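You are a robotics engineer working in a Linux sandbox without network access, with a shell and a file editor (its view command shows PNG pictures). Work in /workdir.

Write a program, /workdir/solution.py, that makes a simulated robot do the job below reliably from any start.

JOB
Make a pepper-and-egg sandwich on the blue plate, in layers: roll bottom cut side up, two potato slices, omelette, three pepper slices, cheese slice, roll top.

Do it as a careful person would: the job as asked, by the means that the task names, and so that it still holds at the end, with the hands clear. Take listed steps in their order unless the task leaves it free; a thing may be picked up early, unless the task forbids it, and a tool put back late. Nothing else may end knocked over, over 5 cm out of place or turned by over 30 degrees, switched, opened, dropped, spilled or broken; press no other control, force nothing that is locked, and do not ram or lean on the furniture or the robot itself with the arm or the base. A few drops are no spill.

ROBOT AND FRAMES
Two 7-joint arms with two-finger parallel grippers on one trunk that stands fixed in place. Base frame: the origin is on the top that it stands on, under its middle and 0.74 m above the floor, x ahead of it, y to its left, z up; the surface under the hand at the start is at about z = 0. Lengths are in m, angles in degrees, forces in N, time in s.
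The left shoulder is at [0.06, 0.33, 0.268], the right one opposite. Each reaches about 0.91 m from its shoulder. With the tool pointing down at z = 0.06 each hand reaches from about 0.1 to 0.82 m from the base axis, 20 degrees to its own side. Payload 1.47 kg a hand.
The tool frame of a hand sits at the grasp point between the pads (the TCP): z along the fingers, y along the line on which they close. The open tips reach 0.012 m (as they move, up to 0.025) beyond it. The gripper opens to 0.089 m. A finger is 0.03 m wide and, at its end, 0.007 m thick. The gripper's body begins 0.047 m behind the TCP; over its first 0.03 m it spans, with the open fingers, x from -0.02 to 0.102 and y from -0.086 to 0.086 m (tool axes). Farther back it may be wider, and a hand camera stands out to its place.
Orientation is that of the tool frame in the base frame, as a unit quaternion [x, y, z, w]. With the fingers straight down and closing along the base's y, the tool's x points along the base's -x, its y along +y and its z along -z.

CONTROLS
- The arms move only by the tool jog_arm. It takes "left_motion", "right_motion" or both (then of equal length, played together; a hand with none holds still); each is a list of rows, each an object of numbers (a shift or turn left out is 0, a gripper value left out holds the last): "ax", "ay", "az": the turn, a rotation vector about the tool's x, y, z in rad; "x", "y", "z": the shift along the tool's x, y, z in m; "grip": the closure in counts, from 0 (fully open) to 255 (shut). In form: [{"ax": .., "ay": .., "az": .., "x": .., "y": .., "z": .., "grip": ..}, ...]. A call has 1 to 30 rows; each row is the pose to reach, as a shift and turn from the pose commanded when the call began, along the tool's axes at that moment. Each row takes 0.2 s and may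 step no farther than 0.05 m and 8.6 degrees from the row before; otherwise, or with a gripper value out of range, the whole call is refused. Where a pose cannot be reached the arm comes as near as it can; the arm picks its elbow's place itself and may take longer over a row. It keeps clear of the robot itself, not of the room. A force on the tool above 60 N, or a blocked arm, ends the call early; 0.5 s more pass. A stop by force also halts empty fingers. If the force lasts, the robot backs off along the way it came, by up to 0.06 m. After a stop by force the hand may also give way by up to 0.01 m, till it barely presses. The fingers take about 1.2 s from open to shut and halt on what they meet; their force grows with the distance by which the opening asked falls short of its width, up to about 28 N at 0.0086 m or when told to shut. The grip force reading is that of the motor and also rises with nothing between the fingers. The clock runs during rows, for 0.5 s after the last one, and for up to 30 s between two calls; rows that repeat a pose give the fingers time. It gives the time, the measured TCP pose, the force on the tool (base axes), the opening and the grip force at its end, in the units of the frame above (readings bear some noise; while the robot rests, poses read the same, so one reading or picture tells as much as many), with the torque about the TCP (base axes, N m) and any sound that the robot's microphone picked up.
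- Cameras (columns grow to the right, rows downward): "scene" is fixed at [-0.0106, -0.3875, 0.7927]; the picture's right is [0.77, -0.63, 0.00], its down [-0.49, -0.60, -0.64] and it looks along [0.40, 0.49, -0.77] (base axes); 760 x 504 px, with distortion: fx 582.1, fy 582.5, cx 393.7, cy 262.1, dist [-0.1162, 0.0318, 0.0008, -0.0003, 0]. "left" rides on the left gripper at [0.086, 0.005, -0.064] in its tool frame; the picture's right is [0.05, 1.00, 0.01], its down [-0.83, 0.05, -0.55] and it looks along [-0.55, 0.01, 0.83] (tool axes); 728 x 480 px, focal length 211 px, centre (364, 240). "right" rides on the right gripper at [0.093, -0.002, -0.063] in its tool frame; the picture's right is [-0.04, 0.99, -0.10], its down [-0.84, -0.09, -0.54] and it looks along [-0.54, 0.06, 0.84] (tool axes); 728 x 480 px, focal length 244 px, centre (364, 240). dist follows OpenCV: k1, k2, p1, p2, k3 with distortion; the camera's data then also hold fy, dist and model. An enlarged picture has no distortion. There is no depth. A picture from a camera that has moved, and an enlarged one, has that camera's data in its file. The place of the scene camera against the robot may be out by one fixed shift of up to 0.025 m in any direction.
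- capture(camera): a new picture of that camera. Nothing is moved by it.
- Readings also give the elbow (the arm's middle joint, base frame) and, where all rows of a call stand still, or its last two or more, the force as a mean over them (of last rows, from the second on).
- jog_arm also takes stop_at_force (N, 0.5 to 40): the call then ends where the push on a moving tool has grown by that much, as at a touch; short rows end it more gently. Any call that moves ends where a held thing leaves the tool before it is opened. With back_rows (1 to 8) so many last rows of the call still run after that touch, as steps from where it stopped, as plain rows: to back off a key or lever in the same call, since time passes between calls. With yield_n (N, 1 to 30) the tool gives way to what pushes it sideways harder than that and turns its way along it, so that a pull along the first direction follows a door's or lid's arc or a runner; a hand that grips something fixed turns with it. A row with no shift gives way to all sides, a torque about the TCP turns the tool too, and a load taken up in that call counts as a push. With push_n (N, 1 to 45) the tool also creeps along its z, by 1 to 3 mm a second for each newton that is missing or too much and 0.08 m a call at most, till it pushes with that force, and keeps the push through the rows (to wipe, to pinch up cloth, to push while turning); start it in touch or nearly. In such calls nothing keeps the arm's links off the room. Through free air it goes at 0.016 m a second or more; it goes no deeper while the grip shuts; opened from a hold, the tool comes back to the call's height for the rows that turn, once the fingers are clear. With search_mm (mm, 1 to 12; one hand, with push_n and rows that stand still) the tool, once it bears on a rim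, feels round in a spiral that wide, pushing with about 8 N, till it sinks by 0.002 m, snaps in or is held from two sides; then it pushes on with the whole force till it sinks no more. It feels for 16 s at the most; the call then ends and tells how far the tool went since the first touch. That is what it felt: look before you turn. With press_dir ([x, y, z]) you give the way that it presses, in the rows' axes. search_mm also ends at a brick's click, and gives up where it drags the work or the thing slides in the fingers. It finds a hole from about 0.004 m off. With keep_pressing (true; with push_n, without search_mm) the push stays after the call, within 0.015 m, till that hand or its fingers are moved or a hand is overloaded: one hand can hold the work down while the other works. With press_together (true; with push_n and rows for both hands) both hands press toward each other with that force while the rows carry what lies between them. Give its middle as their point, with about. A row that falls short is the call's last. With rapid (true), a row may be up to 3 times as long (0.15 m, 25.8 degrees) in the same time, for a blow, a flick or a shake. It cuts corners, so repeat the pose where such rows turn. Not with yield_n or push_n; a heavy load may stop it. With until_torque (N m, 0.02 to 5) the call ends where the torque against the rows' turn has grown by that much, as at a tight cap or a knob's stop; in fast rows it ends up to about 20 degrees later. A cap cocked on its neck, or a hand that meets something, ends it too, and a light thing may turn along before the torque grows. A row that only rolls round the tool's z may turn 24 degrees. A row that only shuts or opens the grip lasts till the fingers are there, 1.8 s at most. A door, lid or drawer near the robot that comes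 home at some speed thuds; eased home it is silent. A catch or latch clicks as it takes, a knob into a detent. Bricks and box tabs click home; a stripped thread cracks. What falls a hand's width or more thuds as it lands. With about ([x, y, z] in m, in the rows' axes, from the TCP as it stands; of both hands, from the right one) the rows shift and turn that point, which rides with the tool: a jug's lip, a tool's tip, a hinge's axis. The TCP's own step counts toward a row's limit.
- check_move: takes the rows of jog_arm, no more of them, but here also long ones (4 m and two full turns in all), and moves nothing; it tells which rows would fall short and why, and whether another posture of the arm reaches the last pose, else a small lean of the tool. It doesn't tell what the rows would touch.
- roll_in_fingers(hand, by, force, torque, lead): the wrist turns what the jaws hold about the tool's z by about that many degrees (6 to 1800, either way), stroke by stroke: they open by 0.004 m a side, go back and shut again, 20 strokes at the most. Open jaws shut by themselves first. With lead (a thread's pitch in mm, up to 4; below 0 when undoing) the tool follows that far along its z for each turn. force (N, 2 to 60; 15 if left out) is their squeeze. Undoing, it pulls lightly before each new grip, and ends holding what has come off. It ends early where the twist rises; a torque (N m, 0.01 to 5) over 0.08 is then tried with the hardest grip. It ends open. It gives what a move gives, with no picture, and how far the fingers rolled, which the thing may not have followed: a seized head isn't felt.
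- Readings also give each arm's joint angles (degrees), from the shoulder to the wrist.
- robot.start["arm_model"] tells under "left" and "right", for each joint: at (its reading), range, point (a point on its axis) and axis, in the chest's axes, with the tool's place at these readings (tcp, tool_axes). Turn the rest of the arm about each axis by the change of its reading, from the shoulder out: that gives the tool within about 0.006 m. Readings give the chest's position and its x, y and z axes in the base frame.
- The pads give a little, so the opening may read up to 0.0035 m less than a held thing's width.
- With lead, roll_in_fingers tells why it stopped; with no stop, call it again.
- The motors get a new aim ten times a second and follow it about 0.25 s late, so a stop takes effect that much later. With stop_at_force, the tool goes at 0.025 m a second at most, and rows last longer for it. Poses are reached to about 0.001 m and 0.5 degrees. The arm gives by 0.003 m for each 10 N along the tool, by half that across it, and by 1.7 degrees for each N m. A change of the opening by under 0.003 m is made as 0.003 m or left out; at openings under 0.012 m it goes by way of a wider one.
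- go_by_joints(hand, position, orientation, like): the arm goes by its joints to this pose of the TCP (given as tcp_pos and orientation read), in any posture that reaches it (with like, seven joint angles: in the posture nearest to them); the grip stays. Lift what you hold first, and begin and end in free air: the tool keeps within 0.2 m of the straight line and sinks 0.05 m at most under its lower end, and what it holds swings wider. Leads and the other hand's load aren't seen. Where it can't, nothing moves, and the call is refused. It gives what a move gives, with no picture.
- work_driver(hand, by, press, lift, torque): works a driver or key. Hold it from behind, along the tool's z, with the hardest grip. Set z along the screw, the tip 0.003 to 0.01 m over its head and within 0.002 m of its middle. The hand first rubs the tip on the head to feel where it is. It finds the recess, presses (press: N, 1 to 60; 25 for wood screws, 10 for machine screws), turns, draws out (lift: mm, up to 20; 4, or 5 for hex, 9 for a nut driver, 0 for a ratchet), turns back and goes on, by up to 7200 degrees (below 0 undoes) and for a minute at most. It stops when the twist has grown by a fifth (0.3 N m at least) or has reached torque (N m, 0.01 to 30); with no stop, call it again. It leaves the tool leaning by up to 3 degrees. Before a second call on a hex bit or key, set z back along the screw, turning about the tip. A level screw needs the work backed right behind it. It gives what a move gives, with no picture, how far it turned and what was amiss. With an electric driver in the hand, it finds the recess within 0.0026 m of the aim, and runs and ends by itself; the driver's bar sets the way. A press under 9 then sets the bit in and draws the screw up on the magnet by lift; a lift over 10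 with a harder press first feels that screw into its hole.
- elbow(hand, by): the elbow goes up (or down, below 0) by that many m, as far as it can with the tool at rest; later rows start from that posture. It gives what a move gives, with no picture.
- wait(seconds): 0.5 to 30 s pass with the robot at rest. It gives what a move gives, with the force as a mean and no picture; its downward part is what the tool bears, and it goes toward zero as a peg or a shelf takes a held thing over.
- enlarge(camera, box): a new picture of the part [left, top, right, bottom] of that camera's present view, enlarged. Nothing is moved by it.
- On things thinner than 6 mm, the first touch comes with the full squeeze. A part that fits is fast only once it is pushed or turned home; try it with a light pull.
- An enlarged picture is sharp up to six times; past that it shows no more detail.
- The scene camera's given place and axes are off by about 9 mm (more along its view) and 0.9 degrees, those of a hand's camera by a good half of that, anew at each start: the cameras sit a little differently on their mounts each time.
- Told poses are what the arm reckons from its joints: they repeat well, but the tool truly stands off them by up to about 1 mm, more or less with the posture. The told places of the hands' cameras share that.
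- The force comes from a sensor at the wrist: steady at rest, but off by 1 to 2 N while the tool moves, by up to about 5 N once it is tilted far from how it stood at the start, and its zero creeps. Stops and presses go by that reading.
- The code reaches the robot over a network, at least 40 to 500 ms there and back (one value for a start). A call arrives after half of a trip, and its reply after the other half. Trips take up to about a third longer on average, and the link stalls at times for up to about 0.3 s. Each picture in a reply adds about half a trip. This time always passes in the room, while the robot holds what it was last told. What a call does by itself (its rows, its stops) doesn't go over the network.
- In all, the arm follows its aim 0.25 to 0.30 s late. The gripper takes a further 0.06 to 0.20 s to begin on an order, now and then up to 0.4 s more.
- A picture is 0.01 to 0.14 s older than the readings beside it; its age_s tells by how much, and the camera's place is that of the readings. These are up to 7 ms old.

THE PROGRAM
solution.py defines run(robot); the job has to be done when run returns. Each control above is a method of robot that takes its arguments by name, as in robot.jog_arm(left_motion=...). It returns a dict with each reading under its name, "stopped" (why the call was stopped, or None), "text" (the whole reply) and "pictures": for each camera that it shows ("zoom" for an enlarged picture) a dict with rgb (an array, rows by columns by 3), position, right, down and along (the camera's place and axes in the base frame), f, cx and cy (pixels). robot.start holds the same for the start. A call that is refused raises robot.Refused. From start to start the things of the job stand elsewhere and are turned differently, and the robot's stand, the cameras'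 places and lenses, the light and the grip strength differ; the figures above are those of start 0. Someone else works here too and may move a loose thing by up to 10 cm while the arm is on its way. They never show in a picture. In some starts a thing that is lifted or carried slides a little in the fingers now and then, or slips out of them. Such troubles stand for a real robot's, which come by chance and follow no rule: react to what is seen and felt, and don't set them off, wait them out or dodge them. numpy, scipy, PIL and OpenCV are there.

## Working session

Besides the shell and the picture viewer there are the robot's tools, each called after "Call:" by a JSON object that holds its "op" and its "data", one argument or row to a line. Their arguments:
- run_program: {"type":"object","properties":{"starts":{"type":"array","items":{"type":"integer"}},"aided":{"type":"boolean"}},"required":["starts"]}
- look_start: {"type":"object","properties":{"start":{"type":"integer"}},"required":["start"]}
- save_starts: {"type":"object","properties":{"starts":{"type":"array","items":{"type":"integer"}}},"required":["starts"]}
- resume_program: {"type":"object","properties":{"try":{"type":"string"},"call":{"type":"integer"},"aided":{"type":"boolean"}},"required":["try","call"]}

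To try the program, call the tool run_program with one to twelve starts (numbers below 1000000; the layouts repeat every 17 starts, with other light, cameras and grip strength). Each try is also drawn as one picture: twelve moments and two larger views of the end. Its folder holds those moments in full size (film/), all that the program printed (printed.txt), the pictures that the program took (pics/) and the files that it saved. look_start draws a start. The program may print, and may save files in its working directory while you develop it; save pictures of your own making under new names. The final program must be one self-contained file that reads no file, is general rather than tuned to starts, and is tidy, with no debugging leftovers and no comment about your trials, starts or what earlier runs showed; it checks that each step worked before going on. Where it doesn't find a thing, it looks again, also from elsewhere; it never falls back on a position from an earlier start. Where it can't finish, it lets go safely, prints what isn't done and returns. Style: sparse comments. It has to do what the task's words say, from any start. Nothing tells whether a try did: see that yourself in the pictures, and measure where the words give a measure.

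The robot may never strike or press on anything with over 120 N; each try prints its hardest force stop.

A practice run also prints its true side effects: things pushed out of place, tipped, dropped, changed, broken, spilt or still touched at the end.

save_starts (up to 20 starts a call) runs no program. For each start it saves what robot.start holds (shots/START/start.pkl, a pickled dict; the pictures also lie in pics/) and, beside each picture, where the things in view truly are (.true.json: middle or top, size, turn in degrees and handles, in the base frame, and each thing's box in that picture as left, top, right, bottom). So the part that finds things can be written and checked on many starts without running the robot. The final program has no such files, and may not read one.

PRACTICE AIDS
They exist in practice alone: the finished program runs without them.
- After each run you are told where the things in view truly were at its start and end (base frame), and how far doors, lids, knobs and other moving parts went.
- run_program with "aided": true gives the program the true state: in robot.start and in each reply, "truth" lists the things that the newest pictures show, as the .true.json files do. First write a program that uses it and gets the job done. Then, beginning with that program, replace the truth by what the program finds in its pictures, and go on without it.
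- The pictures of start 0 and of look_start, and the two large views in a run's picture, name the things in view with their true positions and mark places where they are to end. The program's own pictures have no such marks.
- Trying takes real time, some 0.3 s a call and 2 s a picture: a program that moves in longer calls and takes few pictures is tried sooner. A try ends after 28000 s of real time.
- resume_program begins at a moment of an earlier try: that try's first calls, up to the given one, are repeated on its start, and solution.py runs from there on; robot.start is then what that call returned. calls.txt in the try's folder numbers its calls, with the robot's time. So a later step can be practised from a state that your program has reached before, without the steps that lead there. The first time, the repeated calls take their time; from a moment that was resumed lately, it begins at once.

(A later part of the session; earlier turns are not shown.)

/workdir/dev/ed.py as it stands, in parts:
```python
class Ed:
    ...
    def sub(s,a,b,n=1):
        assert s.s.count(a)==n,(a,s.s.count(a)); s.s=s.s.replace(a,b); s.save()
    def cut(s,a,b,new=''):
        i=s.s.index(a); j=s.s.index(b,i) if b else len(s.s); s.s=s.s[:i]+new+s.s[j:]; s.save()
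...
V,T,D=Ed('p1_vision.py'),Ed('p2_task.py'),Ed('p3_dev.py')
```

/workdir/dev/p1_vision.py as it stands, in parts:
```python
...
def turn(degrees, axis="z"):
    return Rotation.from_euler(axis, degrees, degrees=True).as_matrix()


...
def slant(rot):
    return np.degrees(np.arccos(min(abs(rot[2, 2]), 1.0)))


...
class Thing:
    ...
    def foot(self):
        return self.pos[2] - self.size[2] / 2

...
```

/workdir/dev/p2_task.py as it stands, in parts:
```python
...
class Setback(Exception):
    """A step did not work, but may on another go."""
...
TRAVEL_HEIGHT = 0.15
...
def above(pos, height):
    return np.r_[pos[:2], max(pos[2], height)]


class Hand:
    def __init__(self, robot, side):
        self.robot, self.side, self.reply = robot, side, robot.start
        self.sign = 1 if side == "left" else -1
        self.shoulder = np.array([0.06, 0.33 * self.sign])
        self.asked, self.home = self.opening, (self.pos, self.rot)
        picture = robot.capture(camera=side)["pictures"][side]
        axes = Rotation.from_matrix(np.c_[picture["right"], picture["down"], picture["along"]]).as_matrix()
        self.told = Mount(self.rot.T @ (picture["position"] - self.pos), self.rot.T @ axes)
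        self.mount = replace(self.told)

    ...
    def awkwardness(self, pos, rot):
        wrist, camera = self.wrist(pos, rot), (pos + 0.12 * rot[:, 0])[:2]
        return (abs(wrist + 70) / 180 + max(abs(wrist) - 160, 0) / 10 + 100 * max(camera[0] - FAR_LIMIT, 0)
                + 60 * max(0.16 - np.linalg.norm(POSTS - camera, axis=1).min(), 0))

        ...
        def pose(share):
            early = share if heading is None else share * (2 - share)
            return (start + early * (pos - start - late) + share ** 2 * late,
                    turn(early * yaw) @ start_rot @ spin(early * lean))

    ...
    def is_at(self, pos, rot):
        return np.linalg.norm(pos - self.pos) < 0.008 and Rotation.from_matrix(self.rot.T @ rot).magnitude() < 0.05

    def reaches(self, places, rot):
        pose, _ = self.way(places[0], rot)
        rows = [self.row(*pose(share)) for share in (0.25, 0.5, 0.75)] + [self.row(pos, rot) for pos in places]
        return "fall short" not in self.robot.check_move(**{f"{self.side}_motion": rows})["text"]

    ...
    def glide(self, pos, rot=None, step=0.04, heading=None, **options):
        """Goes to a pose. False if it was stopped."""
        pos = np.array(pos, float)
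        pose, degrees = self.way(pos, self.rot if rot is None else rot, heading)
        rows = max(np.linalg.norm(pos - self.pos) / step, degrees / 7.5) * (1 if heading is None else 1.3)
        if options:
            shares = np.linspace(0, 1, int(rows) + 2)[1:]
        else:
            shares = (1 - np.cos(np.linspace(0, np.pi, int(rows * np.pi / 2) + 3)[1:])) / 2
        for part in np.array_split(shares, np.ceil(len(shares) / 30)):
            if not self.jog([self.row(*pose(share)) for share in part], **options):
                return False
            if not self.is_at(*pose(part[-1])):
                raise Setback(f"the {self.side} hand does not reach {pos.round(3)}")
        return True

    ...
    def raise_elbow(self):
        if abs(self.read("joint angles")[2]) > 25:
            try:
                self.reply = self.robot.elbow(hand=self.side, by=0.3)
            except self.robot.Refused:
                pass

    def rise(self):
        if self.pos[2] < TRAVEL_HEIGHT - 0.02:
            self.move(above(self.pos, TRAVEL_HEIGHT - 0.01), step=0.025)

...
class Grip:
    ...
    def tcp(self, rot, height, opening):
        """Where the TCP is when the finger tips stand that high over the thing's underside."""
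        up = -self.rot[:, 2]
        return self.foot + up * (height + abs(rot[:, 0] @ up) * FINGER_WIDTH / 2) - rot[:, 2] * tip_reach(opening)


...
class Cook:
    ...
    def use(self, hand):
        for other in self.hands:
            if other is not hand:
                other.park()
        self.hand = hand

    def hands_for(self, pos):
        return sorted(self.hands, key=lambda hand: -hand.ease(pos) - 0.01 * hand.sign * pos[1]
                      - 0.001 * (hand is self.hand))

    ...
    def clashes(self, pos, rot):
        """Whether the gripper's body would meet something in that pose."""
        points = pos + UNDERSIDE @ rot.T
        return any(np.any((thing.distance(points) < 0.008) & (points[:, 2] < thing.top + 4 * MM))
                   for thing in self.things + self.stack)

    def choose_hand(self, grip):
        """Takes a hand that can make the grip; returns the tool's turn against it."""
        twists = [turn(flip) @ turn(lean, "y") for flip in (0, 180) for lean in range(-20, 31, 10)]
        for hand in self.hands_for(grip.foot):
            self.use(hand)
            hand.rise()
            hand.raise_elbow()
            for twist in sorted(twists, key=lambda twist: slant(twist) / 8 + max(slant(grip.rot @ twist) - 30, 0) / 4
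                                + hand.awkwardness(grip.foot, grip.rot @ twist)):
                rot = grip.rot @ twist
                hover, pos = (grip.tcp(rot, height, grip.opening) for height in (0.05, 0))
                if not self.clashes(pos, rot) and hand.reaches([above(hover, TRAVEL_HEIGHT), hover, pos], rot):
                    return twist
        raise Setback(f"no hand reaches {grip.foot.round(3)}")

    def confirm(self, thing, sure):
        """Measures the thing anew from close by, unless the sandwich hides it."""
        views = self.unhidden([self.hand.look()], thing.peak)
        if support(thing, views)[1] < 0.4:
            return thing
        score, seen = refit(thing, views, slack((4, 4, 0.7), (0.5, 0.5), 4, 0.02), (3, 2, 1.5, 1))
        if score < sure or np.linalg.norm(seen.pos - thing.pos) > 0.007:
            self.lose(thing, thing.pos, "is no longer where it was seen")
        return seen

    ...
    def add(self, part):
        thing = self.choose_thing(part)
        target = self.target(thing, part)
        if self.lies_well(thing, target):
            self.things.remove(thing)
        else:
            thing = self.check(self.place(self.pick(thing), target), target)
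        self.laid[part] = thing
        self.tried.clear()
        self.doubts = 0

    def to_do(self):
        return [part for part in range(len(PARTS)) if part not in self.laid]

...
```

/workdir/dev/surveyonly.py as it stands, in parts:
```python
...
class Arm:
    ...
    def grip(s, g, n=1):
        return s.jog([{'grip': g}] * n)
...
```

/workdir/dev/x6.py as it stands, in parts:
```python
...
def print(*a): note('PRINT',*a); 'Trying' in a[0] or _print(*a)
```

View /workdir/dev/o.png

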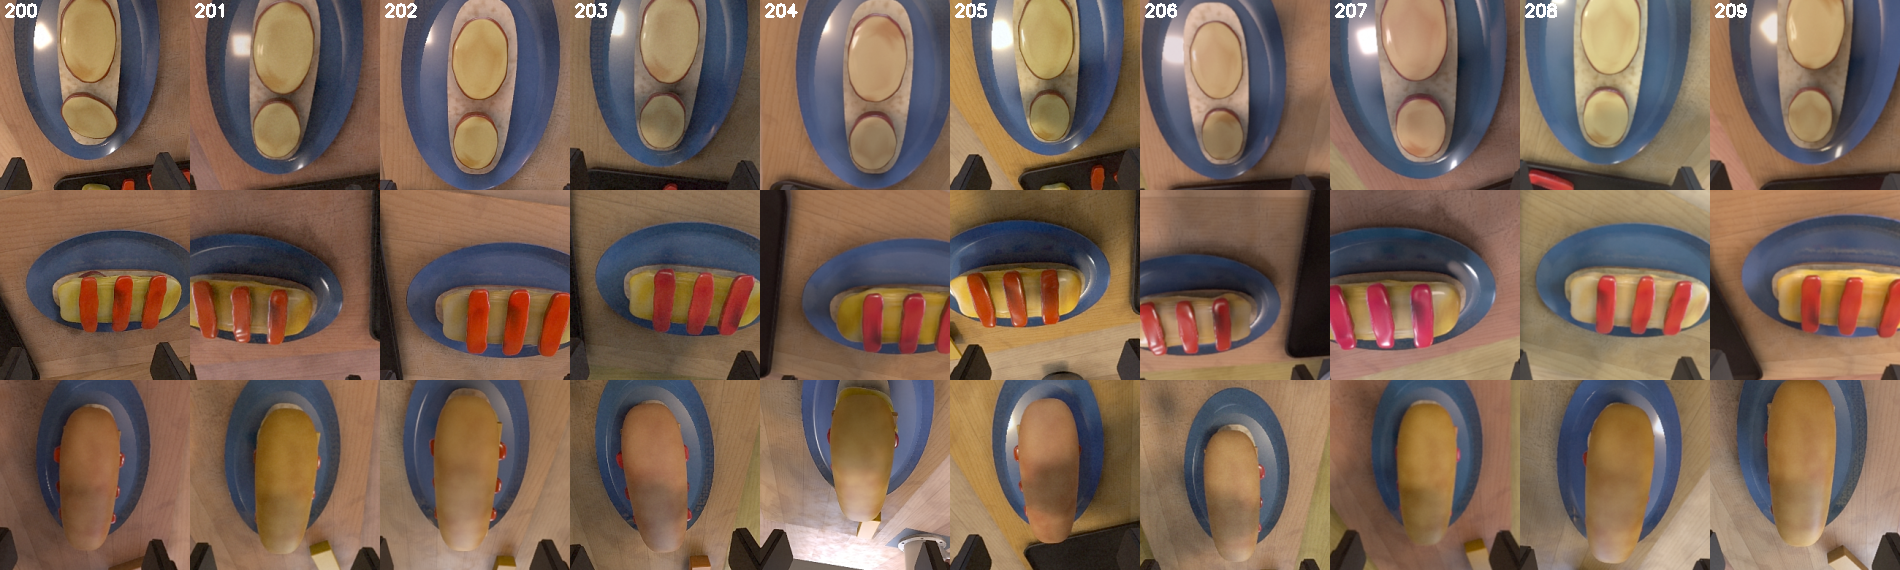

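```bash
cd /workdir; cat dev/mk.sh; cat dev/p3_dev.py; cat dev/probe2.py; cat dev/ed.py; sed -n 318,404p dev/p2_task.py
```

```text
cd /workdir/dev; cat p1_vision.py p2_task.py > ../solution.py; [ "$1" = final ] || cat p3_dev.py $1 >> ../solution.py; python3 -m py_compile ../solution.py; rm -rf ../__pycache__


# ---- dev logging
import pickle, sys
LOG=[]; TRUTH=[]; TXT=[]
def note(*a): TXT.append(' '.join(map(str,a)))
def mm(v): return '['+' '.join(f'{x*1000:.1f}' for x in v)+']'
TN={'pepper slice':'roasted pepper slice','blue plate':'blue oval plate','griddle':'black griddle'}
def err(t):
    c=[u for u in TRUTH if u['name']==TN.get(t.kind.name,t.kind.name)]
    s=f'{t.kind.name} {mm(t.pos)} y{t.yaw:.0f} t{t.tilt:.0f} s{mm(t.size[:2])}'
    if not c: return s
    u=min(c,key=lambda u:np.linalg.norm(u['centre']-t.pos))
    return s+f" ERR {mm(t.pos-u['centre'])} y{wrap(t.yaw-u['yaw']):.0f} t{t.tilt-u['tilt']:.0f}"
_look=Hand.look
def look(self):
    class Rb:
        def capture(_,camera):
            r=robot.capture(camera=camera); p=dict(r['pictures'][camera]); p['rgb']=cv2.imencode('.png',p['rgb'])[1]
            TRUTH[:]=[t for t in r.get('truth',[]) if 'size' in t]
            LOG.append(dict(tag=tag,side=camera,pic=p,pos=self.pos,quat=self.read('orientation'),w=self.opening,truth=list(TRUTH),mount=(self.mount.pos,self.mount.rot),fits=[]))
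            return r
    tag=sys._getframe(1).f_code.co_name.replace('survey_views','survey')
    robot=self.robot; self.robot=Rb()
    try: v=_look(self)
    finally: self.robot=robot
    v.index=len(LOG)-1
    return v
Hand.look=look
_belief=belief
_refit=refit
def refit(t0,views,*a,**k):
    b,t=_refit(t0,views,*a,**k); who=sys._getframe(1).f_code.co_name
    if who not in('search','update','<listcomp>','<lambda>','<genexpr>') and len(views)==1:
        note(f'  #{views[-1].index} {who} b{b:.2f} v{support(t,views)[1]:.1f} d{mm((t.pos-t0.pos)@t0.rot)}',err(t)); LOG[views[-1].index]['fits'].append((t.kind.name,t.pos,t.rot,t.size))
    return b,t
def wrapm(cls,name,after):
    f=getattr(cls,name)
    def g(self,*a,**k):
        r=f(self,*a,**k); after(self,r,*a,**k); return r
    setattr(cls,name,g)
def state(h): return f"t{h.reply['time']} {mm(h.pos)} w{h.opening*1000:.1f}/{h.asked*1000:.1f} g{h.squeeze} Fz{h.read('force')[2]}"
wrapm(Hand,'feel',lambda s,r,pos,*a,**k:note('  feel',r,'left',mm(s.pos-pos),state(s)))
wrapm(Hand,'set_opening',lambda s,r,w:sys._getframe(2).f_code.co_name=='pinch' and note('    close',state(s)))
wrapm(Cook,'choose_hand',lambda s,r,g:note(f'GRIP {s.hand.side} {g.manner} merit {g.merit*1000:.1f} gaps {(g.opening-g.width)*1000:.1f} lean {np.degrees(np.arcsin(-r[2,0])):.0f}'))
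wrapm(Hand,'pinch',lambda s,r,w,*a:note(f'  pinch {w*1000:.1f}',r,state(s),s.side,s.read('joint angles').round().astype(int)))
wrapm(Hand,'jog',lambda s,r,rows,**k:(not r and not k) and note('  STOP',s.reply['stopped'][:75],state(s)))
wrapm(Cook,'carry',lambda s,r,h,pos,*a,**k:note('  carry',mm(s.hand.pos-pos),state(s.hand)))
wrapm(Hand,'free_side',lambda s,r:note('  free_side',r,state(s)))
def upd(s,r,views,*a,**k):
    note('update',[v.index for v in views])
    TRUTH[:]=sum((LOG[v.index]['truth'] for v in views),[])
    for t in s.things+s.stack:
        note(f'    b{_belief(t,views):.2f}','S' if t in s.stack else '',err(t))
        for v in views: LOG[v.index]['fits'].append((t.kind.name,t.pos,t.rot,t.size))
wrapm(Cook,'update',upd)
_print=print
def print(*a): note('PRINT',*a); _print(*a)
_run=run
def run(robot):
    try: _run(robot)
    finally:
        pickle.dump(LOG,open('log.pkl','wb')); open('notes.txt','w').write('\n'.join(TXT)+'\n')


_build=Cook.build
def build(self):
    try: _build(self)
    finally:
        note('END'); [note('   S',err(t)) for t in self.stack]
Cook.build=build
import pickle,numpy as np
def run(robot):
    H='left'; out=[]; n=[0]
    def rd(r): return r['time'],round(r[H+'_gripper_width']*1000,1),r[H+'_gripper_force'],bool(r['stopped'])
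    g=lambda w:255*(1-w/88.7)
    def jog(rows): return rd(robot.jog_arm(left_motion=rows))
    def wig():
        n[0]+=1; return jog([{'x':0.0012*(-1)**n[0]}])
    for rep in range(REPS):
      for w in np.array(W)+rep*0.49/REPS:
        for mode in MODES:
            t=jog([{'grip':g(70)}])[0]
            s=[jog([{'grip':g(w)}]*mode)]
            s+=[wig() for _ in range(WIG)]
            out.append((mode,round(float(w),2),t,s))
    jog([{'grip':g(72)}])
    pickle.dump(out,open('q.pkl','wb'))
class Ed:
    def __init__(s,p): s.p='/workdir/dev/'+p; s.s=open(s.p).read()
    def sub(s,a,b,n=1):
        assert s.s.count(a)==n,(a,s.s.count(a)); s.s=s.s.replace(a,b); s.save()
    def cut(s,a,b,new=''):
        i=s.s.index(a); j=s.s.index(b,i) if b else len(s.s); s.s=s.s[:i]+new+s.s[j:]; s.save()
    def save(s): open(s.p,'w').write(s.s)
V,T,D=Ed('p1_vision.py'),Ed('p2_task.py'),Ed('p3_dev.py')
                    self.onward = plate.pos - griddle.pos
                return
        raise NotSeen("no blue plate is to be seen")

    def unhidden(self, views, height):
        """The views without those layers of the sandwich that may hide a thing at that height."""
        return [view.without([thing for thing in self.stack if thing.top > height + 3 * MM]) for view in views]

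    def is_gone(self, thing, views, least=0.8):
        """Whether near views show enough of the thing's place, and not the thing."""
        views = self.unhidden([view for view in views if np.linalg.norm(view.pos - thing.pos) < 0.33], thing.peak)
        return (support(thing, views)[1] > least
                and refit(thing, views, slack((2, 2, 1), yaw=2, size=0.005), (2, 1.5, 1))[0] < SURE - 0.15)

    def fallen(self, kind, views, area):
        """Candidates that lean on the sandwich or on a rim, as (belief, thing)."""
        if kind is PEPPER:
            known = [thing for thing in self.things + self.stack if thing.kind is kind]
            guesses = red_lumps([view.without(known) for view in views], [*area, (self.board, self.board + 0.085)])
        else:
            plan = Plan(views, (self.board + self.level(kind)) / 2 + 0.012, area)
            guesses = [replace(guess, rot=guess.rot @ turn(pitch, "y"))
                       for guess in plan.guesses(kind, 8) for pitch in (-25, 25)
                       if self.plate.distance([guess.pos])[0] < 0.04]
        for guess in guesses:
            clear = self.unhidden(views, guess.peak)
            for _ in range(2):
                score, guess = refit(replace(guess, size=np.array(kind.size)), clear,
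                                     slack((12, 12, 12), (30, 20), 20, 0.025), (10, 7, 5, 3, 2, 1.5, 1))
            yield score - 0.04, guess.unrolled() if kind is PEPPER else guess

    def add_finds(self, kinds, views, area, sure=SURE):
        found = []
        for kind in kinds:
            heights = [self.board + height for height in {CHEESE: (0.024, 0), PLATE: (0,)}.get(kind, (0.002,))]
            if self.stack and kind not in RIMS:
                heights.append(self.level(kind))
                found += self.fallen(kind, views, area)
            for height in heights:
                found += search(kind, self.unhidden(views, height + kind.size[2]), height, area, WANTED[kind] + 6)
        for score, thing in sorted(found, key=lambda pair: -pair[0]):
            if score > sure and thing.kind in self.missing() and all(
                    other in self.stack and other.top < thing.pos[2] and belief(other, views) < score
                    for other in self.things + self.stack if excludes(other, thing)):
                self.things.append(thing)

    def missing(self):
        return WANTED - Counter(thing.kind for thing in self.things + self.stack)

    def update(self, views, area, sure=SURE):
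        """Forgets what has left its place, and searches the area for all that is missing."""
        self.things = [thing for thing in self.things if not self.is_gone(thing, views)]
        if PLATE in self.missing():
            self.add_finds([PLATE], views, area)
        for plate in self.known(PLATE):
            for thing in self.stack:
                swing = turn(wrap(plate.yaw - self.plate.yaw))
                thing.pos = np.r_[plate.pos[:2], self.plate.pos[2]] + swing @ (thing.pos - self.plate.pos)
                thing.rot = swing @ thing.rot
            self.plate = plate
            gone = [thing for thing in self.top_layer if self.is_gone(thing, views)]
            self.add_finds(self.missing(), views, area, sure)
            gone = [thing for thing in gone if not any(
                other.pos[2] > thing.top and other.distance([thing.pos])[0] < 0.02 for other in self.things)]
            self.laid = {part: thing for part, thing in self.laid.items() if thing not in gone}
            self.add_finds({thing.kind for thing in gone}, views, area)

    def look_around(self, place):
        centre = np.r_[np.clip(place[:2], (0.27, -0.42), (0.48, 0.36)), 0.2]
        if self.hand.ease(centre) < 0.02:
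            self.use(self.hands_for(centre)[0])
        views = []
        for wrist in (40, 110, 180):
            self.hand.travel(centre, downward(self.hand.bearing(centre) + self.hand.sign * wrist))
            views.append(self.hand.look())
        self.update(views, [(middle - 0.22, middle + 0.22) for middle in place[:2]])

    def find(self, kind):
        """The loose things of a kind; looks again from elsewhere if none is known."""
        for shift, sure in (((0.03, 0.08, -0.03), SURE), ((-0.05, 0.02, -0.04), SURE - 0.08)):
            if not self.known(kind):
                self.update(self.survey_views(shift), WORK_AREA, sure)
        if not self.known(kind):
            raise NotSeen(f"no {kind.name} is to be seen")
        return self.known(kind)

    def let_go(self):
```

```bash
cd /workdir; cat > solution.py <<'E'
def run(robot):
    s=robot.start
    print(s['stopped']); print(s['text'][:1500])
    raise SystemError("probe only")
E
```

```text
(no output)
```

Call:
{"op": "resume_program", "data": {
  "try": "049_start204",
  "call": 228
}}

```text
start 204: the program crashed; ended at 407 s after 0 calls; force stops 0; side effects: none; picture: runs/050_start204/film.png
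truly, at the start (base frame, m): roll bottom middle [0.545, 0.188, 0.009], turned 91.0 degrees; potato slice middle [0.345, -0.279, 0.021], turned -19.0 degrees; potato slice middle [0.44, -0.273, 0.021], turned -7.0 degrees; omelette middle [0.261, -0.18, 0.023], turned 91.0 degrees; roasted pepper slice middle [0.33, -0.156, 0.02], turned -48.0 degrees; roasted pepper slice middle [0.376, -0.144, 0.02], turned 125.0 degrees; roasted pepper slice middle [0.446, -0.178, 0.02], turned -83.0 degrees; cheese slice middle [0.245, 0.243, 0.038], turned 107.0 degrees; roll top middle [0.168, 0.214, 0.019], turned 90.0 degrees; blue oval plate middle [0.312, 0.048, 0.02], turned -74.0 degrees; beech cutting board middle [0.34, 0.001, 0.006], turned -89.0 degrees; black griddle middle [0.339, -0.207, 0.018], turned 87.0 degrees; cheddar block middle [0.242, 0.247, 0.024], turned 97.0 degrees
truly, at the end (base frame, m): roll bottom middle [0.314, 0.048, 0.025], turned 106.0 degrees; potato slice middle [0.321, 0.015, 0.039], turned -74.0 degrees; potato slice middle [0.302, 0.086, 0.039], turned 107.0 degrees; omelette middle [0.312, 0.05, 0.052], turned 105.0 degrees; roasted pepper slice middle [0.305, 0.084, 0.064], turned 16.0 degrees; roasted pepper slice middle [0.313, 0.049, 0.064], turned -164.0 degrees; roasted pepper slice middle [0.323, 0.014, 0.064], turned 16.0 degrees; cheese slice middle [0.312, 0.048, 0.071], turned 106.0 degrees; roll top middle [0.168, 0.214, 0.019], turned 90.0 degrees; blue oval plate middle [0.312, 0.048, 0.02], turned -74.0 degrees; cheddar block middle [0.242, 0.247, 0.024], turned 97.0 degrees; beech cutting board middle [0.34, 0.001, 0.006], turned -89.0 degrees
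None
time: 406.8
left_tcp_pos: [0.3296, 0.5402, 0.2698]
left_orientation: [0.818, -0.575, 0.001, 0.0]
left_force: [-0.6, -0.2, -0.1]
left_torque: [0.01, -0.09, 0.0]
left_gripper_width: 0.0888
left_gripper_force: 0.1
left_joint angles: [-10.0, -29.2, -23.3, 135.0, -11.6, 72.4, -97.2]
left_elbow: [-0.0429, 0.333, 0.5471]
right_tcp_pos: [0.1586, 0.2068, 0.1476]
right_orientation: [0.694, -0.693, -0.064, -0.186]
right_force: [-0.5, 0.4, -1.1]
right_torque: [0.01, -0.09, -0.03]
right_gripper_width: 0.0888
right_gripper_force: 0.0
right_joint angles: [53.0, 10.1, 27.2, 127.9, -26.8, 23.4, -168.2]
right_elbow: [0.0992, -0.2381, 0.5482]
right hand out of reach, approached as far as the arm can: row 1 (row 1: the arm would meet the other arm; short by 0.007 m and 0.0 degrees)
right joints allow a turn about the tool's z of: [10.0, 0.0]
chest position: [0.0001, 0.0, 0.2678]
chest axes: [[1.0, 0.0, 0.0], [0.0, 1.0, 0.0], [0.0, 0.0, 1.0]]
Traceback (most recent call last):
  File "solution.py", line 4, in run
    raise SystemError("probe only")
SystemError: probe only
```

```bash
cd /workdir/dev; cp p2_task.py p2_v49.txt; python3 - <<'E'
from ed import *
T.sub('''        self.asked, self.home = self.opening, (self.pos, self.rot)
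''','''        self.asked, self.home = self.opening, (self.pos, self.rot)
        self.shortfalls = 0
''')
T.sub('''            if not self.is_at(*pose(part[-1])):
''','''            if not self.is_at(*pose(part[-1])):
                self.shortfalls += 1
''')
T.cut('''    def choose_hand(self, grip):''','''    def confirm(''','''    def twists(self, grip):
        """The turns of the tool against a grip in which the hand can make it, the handiest first."""
        twists = [turn(flip) @ turn(lean, "y") for flip in (0, 180) for lean in range(-20, 31, 10)]
        for twist in sorted(twists, key=lambda twist: slant(twist) / 8 + max(slant(grip.rot @ twist) - 30, 0) / 4
                            + self.hand.awkwardness(grip.foot, grip.rot @ twist)):
            rot = grip.rot @ twist
            hover, pos = (grip.tcp(rot, height, grip.opening) for height in (0.05, 0))
            if not self.clashes(pos, rot) and self.hand.reaches([above(hover, TRAVEL_HEIGHT), hover, pos], rot):
                yield twist

    def choose_hand(self, grip):
        """Takes a hand that can make the grip and returns its twist; others where a move has fallen short."""
        for hand in sorted(self.hands_for(grip.foot), key=lambda hand: hand.shortfalls):
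            self.use(hand)
            hand.rise()
            hand.raise_elbow()
            twists = list(islice(self.twists(grip), hand.shortfalls + 1))
            if twists:
                return twists[-1]
        raise Setback(f"no hand reaches {grip.foot.round(3)}")

''')
T.sub('''        self.tried.clear()
        self.doubts = 0
''','''        self.tried.clear()
        self.doubts = 0
        for hand in self.hands:
            hand.shortfalls = 0
''')
E
head -20 p1_vision.py
```

```text
"""Builds a pepper-and-egg sandwich on the blue plate, guided by the hand cameras and by touch."""
from collections import Counter
from copy import copy
from dataclasses import dataclass, replace

import cv2
import numpy as np
from scipy import fft, ndimage
from scipy.spatial.transform import Rotation

MM = 0.001
UP = np.array([0.0, 0.0, 1.0])
DOWNWARD = np.diag([-1.0, 1.0, -1.0])
OPEN = 0.0887


def turn(degrees, axis="z"):
    return Rotation.from_euler(axis, degrees, degrees=True).as_matrix()
```

```bash
cd /workdir/dev; python3 - <<'E'
from ed import *
V.sub('''from dataclasses import dataclass, replace
''','''from dataclasses import dataclass, replace
from itertools import islice
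''')
E
cd ..; bash dev/mk.sh final; wc -l solution.py; python3 -m pyflakes solution.py 2>&1 | head
```

```text
1118 solution.py
python3.13: No module named pyflakes
```

Call:
{"op": "run_program", "data": {
  "starts": [204,210,211,212,213,214,215,216,221,238,255,272]
}}

```text
start 204: the program ran to its end; ended at 452 s after 262 calls; force stops 0; side effects: none; picture: runs/051_start204/film.png
truly, at the start (base frame, m): roll bottom middle [0.545, 0.188, 0.009], turned 91.0 degrees; potato slice middle [0.345, -0.279, 0.021], turned -19.0 degrees; potato slice middle [0.44, -0.273, 0.021], turned -7.0 degrees; omelette middle [0.261, -0.18, 0.023], turned 91.0 degrees; roasted pepper slice middle [0.33, -0.156, 0.02], turned -48.0 degrees; roasted pepper slice middle [0.376, -0.144, 0.02], turned 125.0 degrees; roasted pepper slice middle [0.446, -0.178, 0.02], turned -83.0 degrees; cheese slice middle [0.245, 0.243, 0.038], turned 107.0 degrees; roll top middle [0.168, 0.214, 0.019], turned 90.0 degrees; blue oval plate middle [0.312, 0.048, 0.02], turned -74.0 degrees; beech cutting board middle [0.34, 0.001, 0.006], turned -89.0 degrees; black griddle middle [0.339, -0.207, 0.018], turned 87.0 degrees; cheddar block middle [0.242, 0.247, 0.024], turned 97.0 degrees
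truly, at the end (base frame, m): roll bottom middle [0.313, 0.048, 0.025], turned 106.0 degrees; potato slice middle [0.323, 0.013, 0.039], turned -73.0 degrees; omelette middle [0.312, 0.05, 0.052], turned 106.0 degrees; roasted pepper slice middle [0.314, 0.05, 0.064], turned 16.0 degrees; roasted pepper slice middle [0.305, 0.086, 0.064], turned -164.0 degrees; roasted pepper slice middle [0.323, 0.015, 0.064], turned 16.0 degrees; cheese slice middle [0.312, 0.048, 0.071], turned 106.0 degrees; roll top middle [0.311, 0.049, 0.087], turned 106.0 degrees; blue oval plate middle [0.312, 0.048, 0.02], turned -74.0 degrees; beech cutting board middle [0.34, 0.001, 0.006], turned -89.0 degrees; black griddle middle [0.339, -0.207, 0.018], turned 87.0 degrees; cheddar block middle [0.242, 0.247, 0.024], turned 97.0 degrees

start 210: the program ran to its end; ended at 490 s after 272 calls; force stops 0; side effects: none; picture: runs/051_start210/film.png
truly, at the start (base frame, m): roll bottom middle [0.313, -0.407, 0.023], turned -173.0 degrees; potato slice middle [0.339, -0.327, 0.019], turned 120.0 degrees; potato slice middle [0.381, -0.26, 0.019], turned -76.0 degrees; omelette middle [0.393, 0.209, 0.018], turned -85.0 degrees; roasted pepper slice middle [0.25, -0.348, 0.019], turned -4.0 degrees; roasted pepper slice middle [0.261, -0.308, 0.019], turned -15.0 degrees; roasted pepper slice middle [0.251, -0.246, 0.019], turned 9.0 degrees; cheese slice middle [0.274, 0.156, 0.037], turned -108.0 degrees; roll top middle [0.459, 0.037, 0.024], turned -149.0 degrees; blue oval plate middle [0.301, -0.067, 0.019], turned -110.0 degrees; beech cutting board middle [0.336, -0.081, 0.004], turned -95.0 degrees; black griddle middle [0.305, -0.34, 0.016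], turned 177.0 degrees; cheddar block middle [0.276, 0.161, 0.022], turned 78.0 degrees; napkin middle [0.075, -0.577, 0.016], its own corners [[0.126, -0.554, -0.001], [0.166, -0.635, -0.001], [0.065, -0.645, -0.001], [0.008, -0.444, -0.001]], 33% lying open
truly, at the end (base frame, m): roll bottom middle [0.301, -0.066, 0.024], turned -109.0 degrees; potato slice middle [0.313, -0.033, 0.037], turned 70.0 degrees; potato slice middle [0.288, -0.101, 0.037], turned -108.0 degrees; omelette middle [0.301, -0.067, 0.05], turned -110.0 degrees; roasted pepper slice middle [0.301, -0.068, 0.062], turned -20.0 degrees; roasted pepper slice middle [0.312, -0.032, 0.062], turned 161.0 degrees; roasted pepper slice middle [0.289, -0.102, 0.062], turned -20.0 degrees; cheese slice middle [0.301, -0.066, 0.069], turned -109.0 degrees; roll top middle [0.3, -0.066, 0.085], turned -110.0 degrees; blue oval plate middle [0.301, -0.067, 0.019], turned -110.0 degrees; beech cutting board middle [0.336, -0.081, 0.004], turned -95.0 degrees; black griddle middle [0.305, -0.34, 0.016], turned 177.0 degrees; cheddar block middle [0.276, 0.161, 0.022], turned 78.0 degrees; napkin middle [0.075, -0.577, 0.016], its own corners [[0.126, -0.554, -0.001], [0.166, -0.635, -0.001], [0.065, -0.645, -0.001], [0.008, -0.444, -0.001]], 33% lying open
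Trying again: the roll bottom has something in the fingers' way.

start 211: the program ran to its end; ended at 455 s after 258 calls; force stops 0; side effects: none; picture: runs/051_start211/film.png
truly, at the start (base frame, m): roll bottom middle [0.554, 0.22, 0.008], turned -176.0 degrees; potato slice middle [0.357, -0.324, 0.014], turned 73.0 degrees; potato slice middle [0.434, -0.3, 0.014], turned 60.0 degrees; omelette middle [0.288, -0.255, 0.016], turned -92.0 degrees; roasted pepper slice middle [0.351, -0.206, 0.013], turned 64.0 degrees; roasted pepper slice middle [0.395, -0.206, 0.013], turned -102.0 degrees; roasted pepper slice middle [0.451, -0.208, 0.013], turned 99.0 degrees; cheese slice middle [0.275, 0.248, 0.031], turned 82.0 degrees; roll top middle [0.522, 0.026, 0.015], turned 135.0 degrees; blue oval plate middle [0.339, -0.008, 0.013], turned -89.0 degrees; black griddle middle [0.35, -0.255, 0.011], turned 90.0 degrees; beech cutting board middle [0.355, -0.023, -0.002], turned -92.0 degrees; cheddar block middle [0.276, 0.246, 0.016], turned 73.0 degrees
truly, at the end (base frame, m): roll bottom middle [0.339, -0.009, 0.018], turned 91.0 degrees; potato slice middle [0.341, -0.045, 0.032], turned 92.0 degrees; omelette middle [0.34, -0.01, 0.045], turned -89.0 degrees; roasted pepper slice middle [0.338, 0.028, 0.057], turned -179.0 degrees; roasted pepper slice middle [0.341, -0.007, 0.057], turned 2.0 degrees; roasted pepper slice middle [0.34, -0.043, 0.057], turned -178.0 degrees; cheese slice middle [0.34, -0.008, 0.063], turned 90.0 degrees; roll top middle [0.34, -0.009, 0.079], turned 91.0 degrees; blue oval plate middle [0.339, -0.008, 0.013], turned -89.0 degrees; black griddle middle [0.35, -0.255, 0.011], turned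 90.0 degrees; beech cutting board middle [0.355, -0.023, -0.002], turned -92.0 degrees; cheddar block middle [0.276, 0.246, 0.016], turned 73.0 degrees

start 212: the program ran to its end; ended at 469 s after 256 calls; force stops 0; side effects: none; picture: runs/051_start212/film.png
truly, at the start (base frame, m): roll bottom middle [0.3, -0.315, 0.018], turned 101.0 degrees; potato slice middle [0.373, -0.325, 0.015], turned 73.0 degrees; potato slice middle [0.454, -0.351, 0.015], turned -55.0 degrees; omelette middle [0.415, 0.083, 0.013], turned 96.0 degrees; roasted pepper slice middle [0.345, -0.257, 0.014], turned -76.0 degrees; roasted pepper slice middle [0.405, -0.223, 0.014], turned -90.0 degrees; roasted pepper slice middle [0.439, -0.242, 0.014], turned -84.0 degrees; cheese slice middle [0.198, 0.132, 0.033], turned 88.0 degrees; roll top middle [0.385, 0.281, 0.019], turned 87.0 degrees; blue oval plate middle [0.296, -0.049, 0.014], turned -85.0 degrees; black griddle middle [0.36, -0.295, 0.012], turned 97.0 degrees; beech cutting board middle [0.326, -0.075, 0.0], turned -83.0 degrees; cheddar block middle [0.201, 0.132, 0.018], turned -94.0 degrees
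truly, at the end (base frame, m): roll bottom middle [0.297, -0.048, 0.019], turned 95.0 degrees; potato slice middle [0.3, -0.084, 0.033], turned -84.0 degrees; omelette middle [0.297, -0.048, 0.046], turned 94.0 degrees; roasted pepper slice middle [0.292, -0.014, 0.058], turned -175.0 degrees; roasted pepper slice middle [0.301, -0.086, 0.058], turned 5.0 degrees; roasted pepper slice middle [0.298, -0.05, 0.058], turned 5.0 degrees; cheese slice middle [0.296, -0.049, 0.065], turned 94.0 degrees; roll top middle [0.297, -0.049, 0.081], turned 95.0 degrees; blue oval plate middle [0.296, -0.049, 0.014], turned -85.0 degrees; black griddle middle [0.36, -0.295, 0.012], turned 97.0 degrees; beech cutting board middle [0.326, -0.075, 0.0], turned -83.0 degrees; cheddar block middle [0.201, 0.132, 0.018], turned -94.0 degrees

start 213: the program ran to its end; ended at 533 s after 254 calls; force stops 0; side effects: none; picture: runs/051_start213/film.png
truly, at the start (base frame, m): roll bottom middle [0.574, 0.147, 0.013], turned -176.0 degrees; potato slice middle [0.363, -0.298, 0.019], turned -179.0 degrees; potato slice middle [0.44, -0.31, 0.019], turned -26.0 degrees; omelette middle [0.298, -0.248, 0.021], turned -98.0 degrees; roasted pepper slice middle [0.367, -0.201, 0.018], turned -54.0 degrees; roasted pepper slice middle [0.414, -0.192, 0.018], turned -79.0 degrees; roasted pepper slice middle [0.46, -0.199, 0.018], turned 125.0 degrees; cheese slice middle [0.3, 0.225, 0.038], turned -174.0 degrees; roll top middle [0.55, 0.281, 0.022], turned -11.0 degrees; blue oval plate middle [0.357, -0.006, 0.018], turned -105.0 degrees; cheddar block middle [0.3, 0.231, 0.022], turned -173.0 degrees; black griddle middle [0.364, -0.255, 0.016],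 turned 84.0 degrees; beech cutting board middle [0.376, -0.019, 0.004], turned -94.0 degrees
truly, at the end (base frame, m): roll bottom middle [0.359, -0.006, 0.023], turned 75.0 degrees; potato slice middle [0.35, -0.038, 0.037], turned -103.0 degrees; omelette middle [0.358, -0.006, 0.05], turned -105.0 degrees; roasted pepper slice middle [0.369, 0.029, 0.062], turned -14.0 degrees; roasted pepper slice middle [0.351, -0.039, 0.062], turned -14.0 degrees; roasted pepper slice middle [0.359, -0.004, 0.062], turned 165.0 degrees; roll top middle [0.359, -0.006, 0.085], turned 75.0 degrees; blue oval plate middle [0.357, -0.006, 0.018], turned -105.0 degrees; cheddar block middle [0.3, 0.231, 0.022], turned -173.0 degrees; black griddle middle [0.364, -0.255, 0.016], turned 84.0 degrees; beech cutting board middle [0.376, -0.019, 0.004], turned -94.0 degrees

start 214: the program ran to its end; ended at 490 s after 256 calls; force stops 0; side effects: none; picture: runs/051_start214/film.png
truly, at the start (base frame, m): roll bottom middle [0.49, 0.315, 0.011], turned 37.0 degrees; potato slice middle [0.441, -0.333, 0.013], turned -48.0 degrees; potato slice middle [0.51, -0.335, 0.013], turned -142.0 degrees; omelette middle [0.352, -0.291, 0.015], turned 119.0 degrees; roasted pepper slice middle [0.39, -0.217, 0.011], turned -117.0 degrees; roasted pepper slice middle [0.451, -0.228, 0.011], turned -94.0 degrees; roasted pepper slice middle [0.51, -0.233, 0.011], turned -50.0 degrees; cheese slice middle [0.29, 0.18, 0.029], turned 0.0 degrees; roll top middle [0.227, -0.001, 0.013], turned 102.0 degrees; blue oval plate middle [0.374, -0.043, 0.011], turned -71.0 degrees; black griddle middle [0.421, -0.277, 0.01], turned 101.0 degrees; beech cutting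 board middle [0.394, -0.045, -0.003], turned -85.0 degrees; cheddar block middle [0.29, 0.183, 0.015], turned 160.0 degrees; napkin middle [0.23, -0.624, 0.008], its own corners [[0.275, -0.591, -0.008], [0.331, -0.661, -0.008], [0.235, -0.692, -0.008], [0.137, -0.508, -0.008]], 33% lying open
truly, at the end (base frame, m): roll bottom middle [0.374, -0.043, 0.016], turned 109.0 degrees; potato slice middle [0.386, -0.076, 0.031], turned -159.0 degrees; omelette middle [0.374, -0.042, 0.044], turned 109.0 degrees; roasted pepper slice middle [0.374, -0.042, 0.055], turned 20.0 degrees; roasted pepper slice middle [0.363, -0.008, 0.056], turned 20.0 degrees; roasted pepper slice middle [0.385, -0.076, 0.055], turned -161.0 degrees; cheese slice middle [0.374, -0.042, 0.062], turned 109.0 degrees; roll top middle [0.374, -0.042, 0.078], turned 109.0 degrees; blue oval plate middle [0.374, -0.043, 0.011], turned -71.0 degrees; black griddle middle [0.421, -0.277, 0.01], turned 101.0 degrees; beech cutting board middle [0.394, -0.045, -0.003], turned -85.0 degrees; cheddar block middle [0.29, 0.183, 0.015], turned 160.0 degrees; napkin middle [0.23, -0.624, 0.008], its own corners [[0.275, -0.591, -0.008], [0.331, -0.661, -0.008], [0.235, -0.692, -0.008], [0.137, -0.508, -0.008]], 33% lying open
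Trying again: the omelette was not caught.

start 215: the program ran to its end; ended at 542 s after 257 calls; force stops 0; side effects: none; picture: runs/051_start215/film.png
truly, at the start (base frame, m): roll bottom middle [0.514, 0.186, 0.008], turned -19.0 degrees; potato slice middle [0.312, -0.172, 0.013], turned 41.0 degrees; potato slice middle [0.231, -0.199, 0.013], turned -121.0 degrees; omelette middle [0.393, -0.241, 0.015], turned 96.0 degrees; roasted pepper slice middle [0.309, -0.312, 0.012], turned 49.0 degrees; roasted pepper slice middle [0.276, -0.278, 0.012], turned 83.0 degrees; roasted pepper slice middle [0.227, -0.278, 0.012], turned -55.0 degrees; cheese slice middle [0.254, 0.257, 0.032], turned 86.0 degrees; roll top middle [0.343, 0.247, 0.017], turned 90.0 degrees; blue oval plate middle [0.315, 0.039, 0.012], turned -79.0 degrees; beech cutting board middle [0.33, -0.004, -0.002], turned -92.0 degrees; black griddle middle [0.322, -0.245, 0.01], turned -93.0 degrees; cheddar block middle [0.253, 0.259, 0.017], turned 93.0 degrees
truly, at the end (base frame, m): roll bottom middle [0.315, 0.039, 0.017], turned -79.0 degrees; potato slice middle [0.308, 0.076, 0.031], turned 103.0 degrees; omelette middle [0.315, 0.04, 0.044], turned 101.0 degrees; roasted pepper slice middle [0.319, 0.004, 0.056], turned -169.0 degrees; roasted pepper slice middle [0.314, 0.04, 0.056], turned 11.0 degrees; roasted pepper slice middle [0.309, 0.075, 0.056], turned 11.0 degrees; cheese slice middle [0.314, 0.038, 0.063], turned 101.0 degrees; roll top middle [0.315, 0.039, 0.079], turned 101.0 degrees; blue oval plate middle [0.315, 0.039, 0.012], turned -79.0 degrees; beech cutting board middle [0.33, -0.004, -0.002], turned -92.0 degrees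; black griddle middle [0.322, -0.245, 0.01], turned -93.0 degrees; cheddar block middle [0.253, 0.259, 0.017], turned 93.0 degrees

start 216: the program ran to its end; ended at 502 s after 243 calls; force stops 0; side effects: none; picture: runs/051_start216/film.png
truly, at the start (base frame, m): roll bottom middle [0.489, 0.071, 0.008], turned 96.0 degrees; potato slice middle [0.295, -0.342, 0.015], turned -78.0 degrees; potato slice middle [0.37, -0.341, 0.015], turned -88.0 degrees; omelette middle [0.225, -0.268, 0.017], turned -88.0 degrees; roasted pepper slice middle [0.295, -0.217, 0.014], turned -78.0 degrees; roasted pepper slice middle [0.349, -0.186, 0.014], turned -110.0 degrees; roasted pepper slice middle [0.38, -0.235, 0.014], turned -92.0 degrees; cheese slice middle [0.224, 0.213, 0.033], turned 12.0 degrees; roll top middle [0.402, 0.28, 0.019], turned -64.0 degrees; blue oval plate middle [0.297, -0.009, 0.014], turned -85.0 degrees; beech cutting board middle [0.314, -0.03, -0.001], turned -91.0 degrees; black griddle middle [0.291, -0.26, 0.012], turned 87.0 degrees; cheddar block middle [0.226, 0.216, 0.018], turned 18.0 degrees
truly, at the end (base frame, m): roll bottom middle [0.298, -0.009, 0.018], turned 95.0 degrees; potato slice middle [0.295, 0.028, 0.033], turned -83.0 degrees; potato slice middle [0.301, -0.045, 0.033], turned -84.0 degrees; omelette middle [0.297, -0.01, 0.046], turned -85.0 degrees; roasted pepper slice middle [0.294, 0.026, 0.058], turned -175.0 degrees; roasted pepper slice middle [0.303, -0.045, 0.058], turned 5.0 degrees; roasted pepper slice middle [0.298, -0.009, 0.058], turned -175.0 degrees; cheese slice middle [0.298, -0.009, 0.065], turned 95.0 degrees; roll top middle [0.297, -0.009, 0.081],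 turned -86.0 degrees; blue oval plate middle [0.297, -0.009, 0.014], turned -85.0 degrees; beech cutting board middle [0.314, -0.03, -0.001], turned -91.0 degrees; black griddle middle [0.291, -0.26, 0.012], turned 87.0 degrees; cheddar block middle [0.226, 0.216, 0.018], turned 18.0 degrees

start 221: the program ran to its end; ended at 476 s after 267 calls; force stops 0; side effects: none; picture: runs/051_start221/film.png
truly, at the start (base frame, m): roll bottom middle [0.545, 0.188, 0.009], turned 91.0 degrees; potato slice middle [0.345, -0.279, 0.021], turned -19.0 degrees; potato slice middle [0.44, -0.273, 0.021], turned -7.0 degrees; omelette middle [0.261, -0.18, 0.023], turned 91.0 degrees; roasted pepper slice middle [0.33, -0.156, 0.02], turned -48.0 degrees; roasted pepper slice middle [0.376, -0.144, 0.02], turned 125.0 degrees; roasted pepper slice middle [0.446, -0.178, 0.02], turned -83.0 degrees; cheese slice middle [0.245, 0.243, 0.038], turned 107.0 degrees; roll top middle [0.168, 0.214, 0.019], turned 90.0 degrees; blue oval plate middle [0.312, 0.048, 0.02], turned -74.0 degrees; black griddle middle [0.339, -0.207, 0.018], turned 87.0 degrees; cheddar block middle [0.242, 0.247, 0.024], turned 97.0 degrees; beech cutting board middle [0.34, 0.001, 0.006], turned -89.0 degrees
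truly, at the end (base frame, m): roll bottom middle [0.312, 0.048, 0.025], turned 106.0 degrees; potato slice middle [0.322, 0.013, 0.039], turned -74.0 degrees; potato slice middle [0.301, 0.083, 0.039], turned 108.0 degrees; omelette middle [0.311, 0.05, 0.052], turned 106.0 degrees; roasted pepper slice middle [0.323, 0.014, 0.064], turned 16.0 degrees; roasted pepper slice middle [0.303, 0.086, 0.064], turned -163.0 degrees; roasted pepper slice middle [0.313, 0.049, 0.064], turned 16.0 degrees; cheese slice middle [0.312, 0.048, 0.071], turned 106.0 degrees; roll top middle [0.311, 0.049, 0.087], turned 106.0 degrees; blue oval plate middle [0.312, 0.048, 0.02], turned -74.0 degrees; black griddle middle [0.339, -0.208, 0.018], turned 87.0 degrees; cheddar block middle [0.242, 0.247, 0.024], turned 97.0 degrees; beech cutting board middle [0.34, 0.001, 0.006], turned -89.0 degrees

start 238: the program ran to its end; ended at 543 s after 274 calls; force stops 0; side effects: none; picture: runs/051_start238/film.png
truly, at the start (base frame, m): roll bottom middle [0.545, 0.188, 0.009], turned 91.0 degrees; potato slice middle [0.345, -0.279, 0.021], turned -19.0 degrees; potato slice middle [0.44, -0.273, 0.021], turned -7.0 degrees; omelette middle [0.261, -0.18, 0.023], turned 91.0 degrees; roasted pepper slice middle [0.33, -0.156, 0.02], turned -48.0 degrees; roasted pepper slice middle [0.376, -0.144, 0.02], turned 125.0 degrees; roasted pepper slice middle [0.446, -0.178, 0.02], turned -83.0 degrees; cheese slice middle [0.245, 0.243, 0.038], turned 107.0 degrees; roll top middle [0.168, 0.214, 0.019], turned 90.0 degrees; blue oval plate middle [0.312, 0.048, 0.02], turned -74.0 degrees; black griddle middle [0.339, -0.207, 0.018], turned 87.0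 degrees; beech cutting board middle [0.34, 0.001, 0.006], turned -89.0 degrees; cheddar block middle [0.242, 0.247, 0.024], turned 97.0 degrees
truly, at the end (base frame, m): roll bottom middle [0.313, 0.049, 0.025], turned 106.0 degrees; potato slice middle [0.322, 0.018, 0.039], turned -74.0 degrees; omelette middle [0.313, 0.051, 0.052], turned 106.0 degrees; roasted pepper slice middle [0.313, 0.051, 0.064], turned 16.0 degrees; roasted pepper slice middle [0.303, 0.085, 0.064], turned -163.0 degrees; roasted pepper slice middle [0.323, 0.017, 0.064], turned 16.0 degrees; cheese slice middle [0.312, 0.05, 0.071], turned 106.0 degrees; roll top middle [0.312, 0.052, 0.087], turned 106.0 degrees; blue oval plate middle [0.312, 0.048, 0.02], turned -74.0 degrees; black griddle middle [0.339, -0.207, 0.018], turned 87.0 degrees; beech cutting board middle [0.34, 0.001, 0.006], turned -89.0 degrees; cheddar block middle [0.242, 0.247, 0.024], turned 97.0 degrees

start 255: the program ran to its end; ended at 543 s after 267 calls; force stops 0; side effects: none; picture: runs/051_start255/film.png
truly, at the start (base frame, m): roll bottom middle [0.545, 0.188, 0.009], turned 91.0 degrees; potato slice middle [0.345, -0.279, 0.021], turned -19.0 degrees; potato slice middle [0.44, -0.273, 0.021], turned -7.0 degrees; omelette middle [0.261, -0.18, 0.023], turned 91.0 degrees; roasted pepper slice middle [0.33, -0.156, 0.02], turned -48.0 degrees; roasted pepper slice middle [0.376, -0.144, 0.02], turned 125.0 degrees; roasted pepper slice middle [0.446, -0.178, 0.02], turned -83.0 degrees; cheese slice middle [0.245, 0.243, 0.038], turned 107.0 degrees; roll top middle [0.168, 0.214, 0.019], turned 90.0 degrees; blue oval plate middle [0.312, 0.048, 0.02],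 turned -74.0 degrees; black griddle middle [0.339, -0.207, 0.018], turned 87.0 degrees; beech cutting board middle [0.34, 0.001, 0.006], turned -89.0 degrees; cheddar block middle [0.242, 0.247, 0.024], turned 97.0 degrees
truly, at the end (base frame, m): roll bottom middle [0.312, 0.049, 0.025], turned 105.0 degrees; potato slice middle [0.322, 0.013, 0.039], turned -75.0 degrees; potato slice middle [0.304, 0.083, 0.039], turned 106.0 degrees; omelette middle [0.312, 0.051, 0.052], turned 104.0 degrees; roasted pepper slice middle [0.322, 0.014, 0.064], turned 15.0 degrees; roasted pepper slice middle [0.303, 0.083, 0.064], turned -165.0 degrees; roasted pepper slice middle [0.313, 0.048, 0.064], turned 15.0 degrees; cheese slice middle [0.312, 0.049, 0.071], turned 105.0 degrees; roll top middle [0.311, 0.05, 0.087], turned 105.0 degrees; blue oval plate middle [0.312, 0.048, 0.02], turned -74.0 degrees; black griddle middle [0.339, -0.207, 0.018], turned 87.0 degrees; beech cutting board middle [0.34, 0.001, 0.006], turned -89.0 degrees; cheddar block middle [0.242, 0.247, 0.024], turned 98.0 degrees

start 272: the program ran to its end; ended at 461 s after 269 calls; force stops 0; side effects: none; picture: runs/051_start272/film.png
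truly, at the start (base frame, m): roll bottom middle [0.545, 0.188, 0.009], turned 91.0 degrees; potato slice middle [0.345, -0.279, 0.021], turned -19.0 degrees; potato slice middle [0.44, -0.273, 0.021], turned -7.0 degrees; omelette middle [0.261, -0.18, 0.023], turned 91.0 degrees; roasted pepper slice middle [0.33, -0.156, 0.02], turned -48.0 degrees; roasted pepper slice middle [0.376, -0.144, 0.02], turned 125.0 degrees; roasted pepper slice middle [0.446, -0.178, 0.02], turned -83.0 degrees; cheese slice middle [0.245, 0.243, 0.038], turned 107.0 degrees; roll top middle [0.168, 0.214, 0.019], turned 90.0 degrees; blue oval plate middle [0.312, 0.048, 0.02], turned -74.0 degrees; black griddle middle [0.339, -0.207, 0.017], turned 87.0 degrees; cheddar block middle [0.242, 0.247, 0.024], turned 97.0 degrees; beech cutting board middle [0.34, 0.001, 0.006], turned -89.0 degrees
truly, at the end (base frame, m): roll bottom middle [0.313, 0.048, 0.025], turned 106.0 degrees; potato slice middle [0.322, 0.013, 0.039], turned -73.0 degrees; potato slice middle [0.302, 0.082, 0.039], turned 106.0 degrees; omelette middle [0.313, 0.049, 0.052], turned 106.0 degrees; roasted pepper slice middle [0.314, 0.048, 0.064], turned 17.0 degrees; roasted pepper slice middle [0.302, 0.083, 0.064], turned -164.0 degrees; roasted pepper slice middle [0.323, 0.013, 0.064], turned 16.0 degrees; cheese slice middle [0.311, 0.048, 0.071], turned 106.0 degrees; roll top middle [0.312, 0.049, 0.087], turned 106.0 degrees; blue oval plate middle [0.312, 0.048, 0.02], turned -74.0 degrees; black griddle middle [0.339, -0.207, 0.018], turned 87.0 degrees; cheddar block middle [0.242, 0.247, 0.024], turned 97.0 degrees; beech cutting board middle [0.34, 0.001, 0.006], turned -89.0 degrees
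```

```bash
cd /workdir; cp solution.py dev/final_051.txt; cat dev/layers.py; python3 dev/layers.py '051*' 210=4,4 214=0,5; for s in 204 221 238 255 272; do echo $s $(tail -n 50 runs/051_start$s/calls.txt | grep -c check_move); done
```

```text
import sys,glob,cv2,json,numpy as np
cols=[]
for d in sorted(glob.glob('/workdir/runs/'+sys.argv[1])):
    fs=sorted(glob.glob(d+'/pics/*.png'),key=lambda f:int(f.split('/')[-1].split('_')[0]))
    extra=dict(a.split('=') for a in sys.argv[2:]).get(d.split('start')[-1],'0,0').split(',')
    ims=[]
    for k in (-25-int(extra[0]),-9-int(extra[1]),-1):
        im=cv2.imread(fs[k])[70:330,234:494]; im=(255*(im/255.)**0.7).astype(np.uint8)
        im=cv2.resize(im,(190,190),interpolation=cv2.INTER_AREA); ims.append(im)
    cv2.putText(ims[0],d.split('start')[-1],(4,16),0,.55,(255,255,255),2); cols.append(np.vstack(ims)); print(d[-3:],len(fs),end='; ')
cv2.imwrite('/workdir/dev/o.png',np.hstack(cols))
204 49; 210 53; 211 49; 212 49; 213 49; 214 54; 215 49; 216 49; 221 49; 238 49; 255 49; 272 49; 204 17
221 17
238 17
255 17
272 17
```

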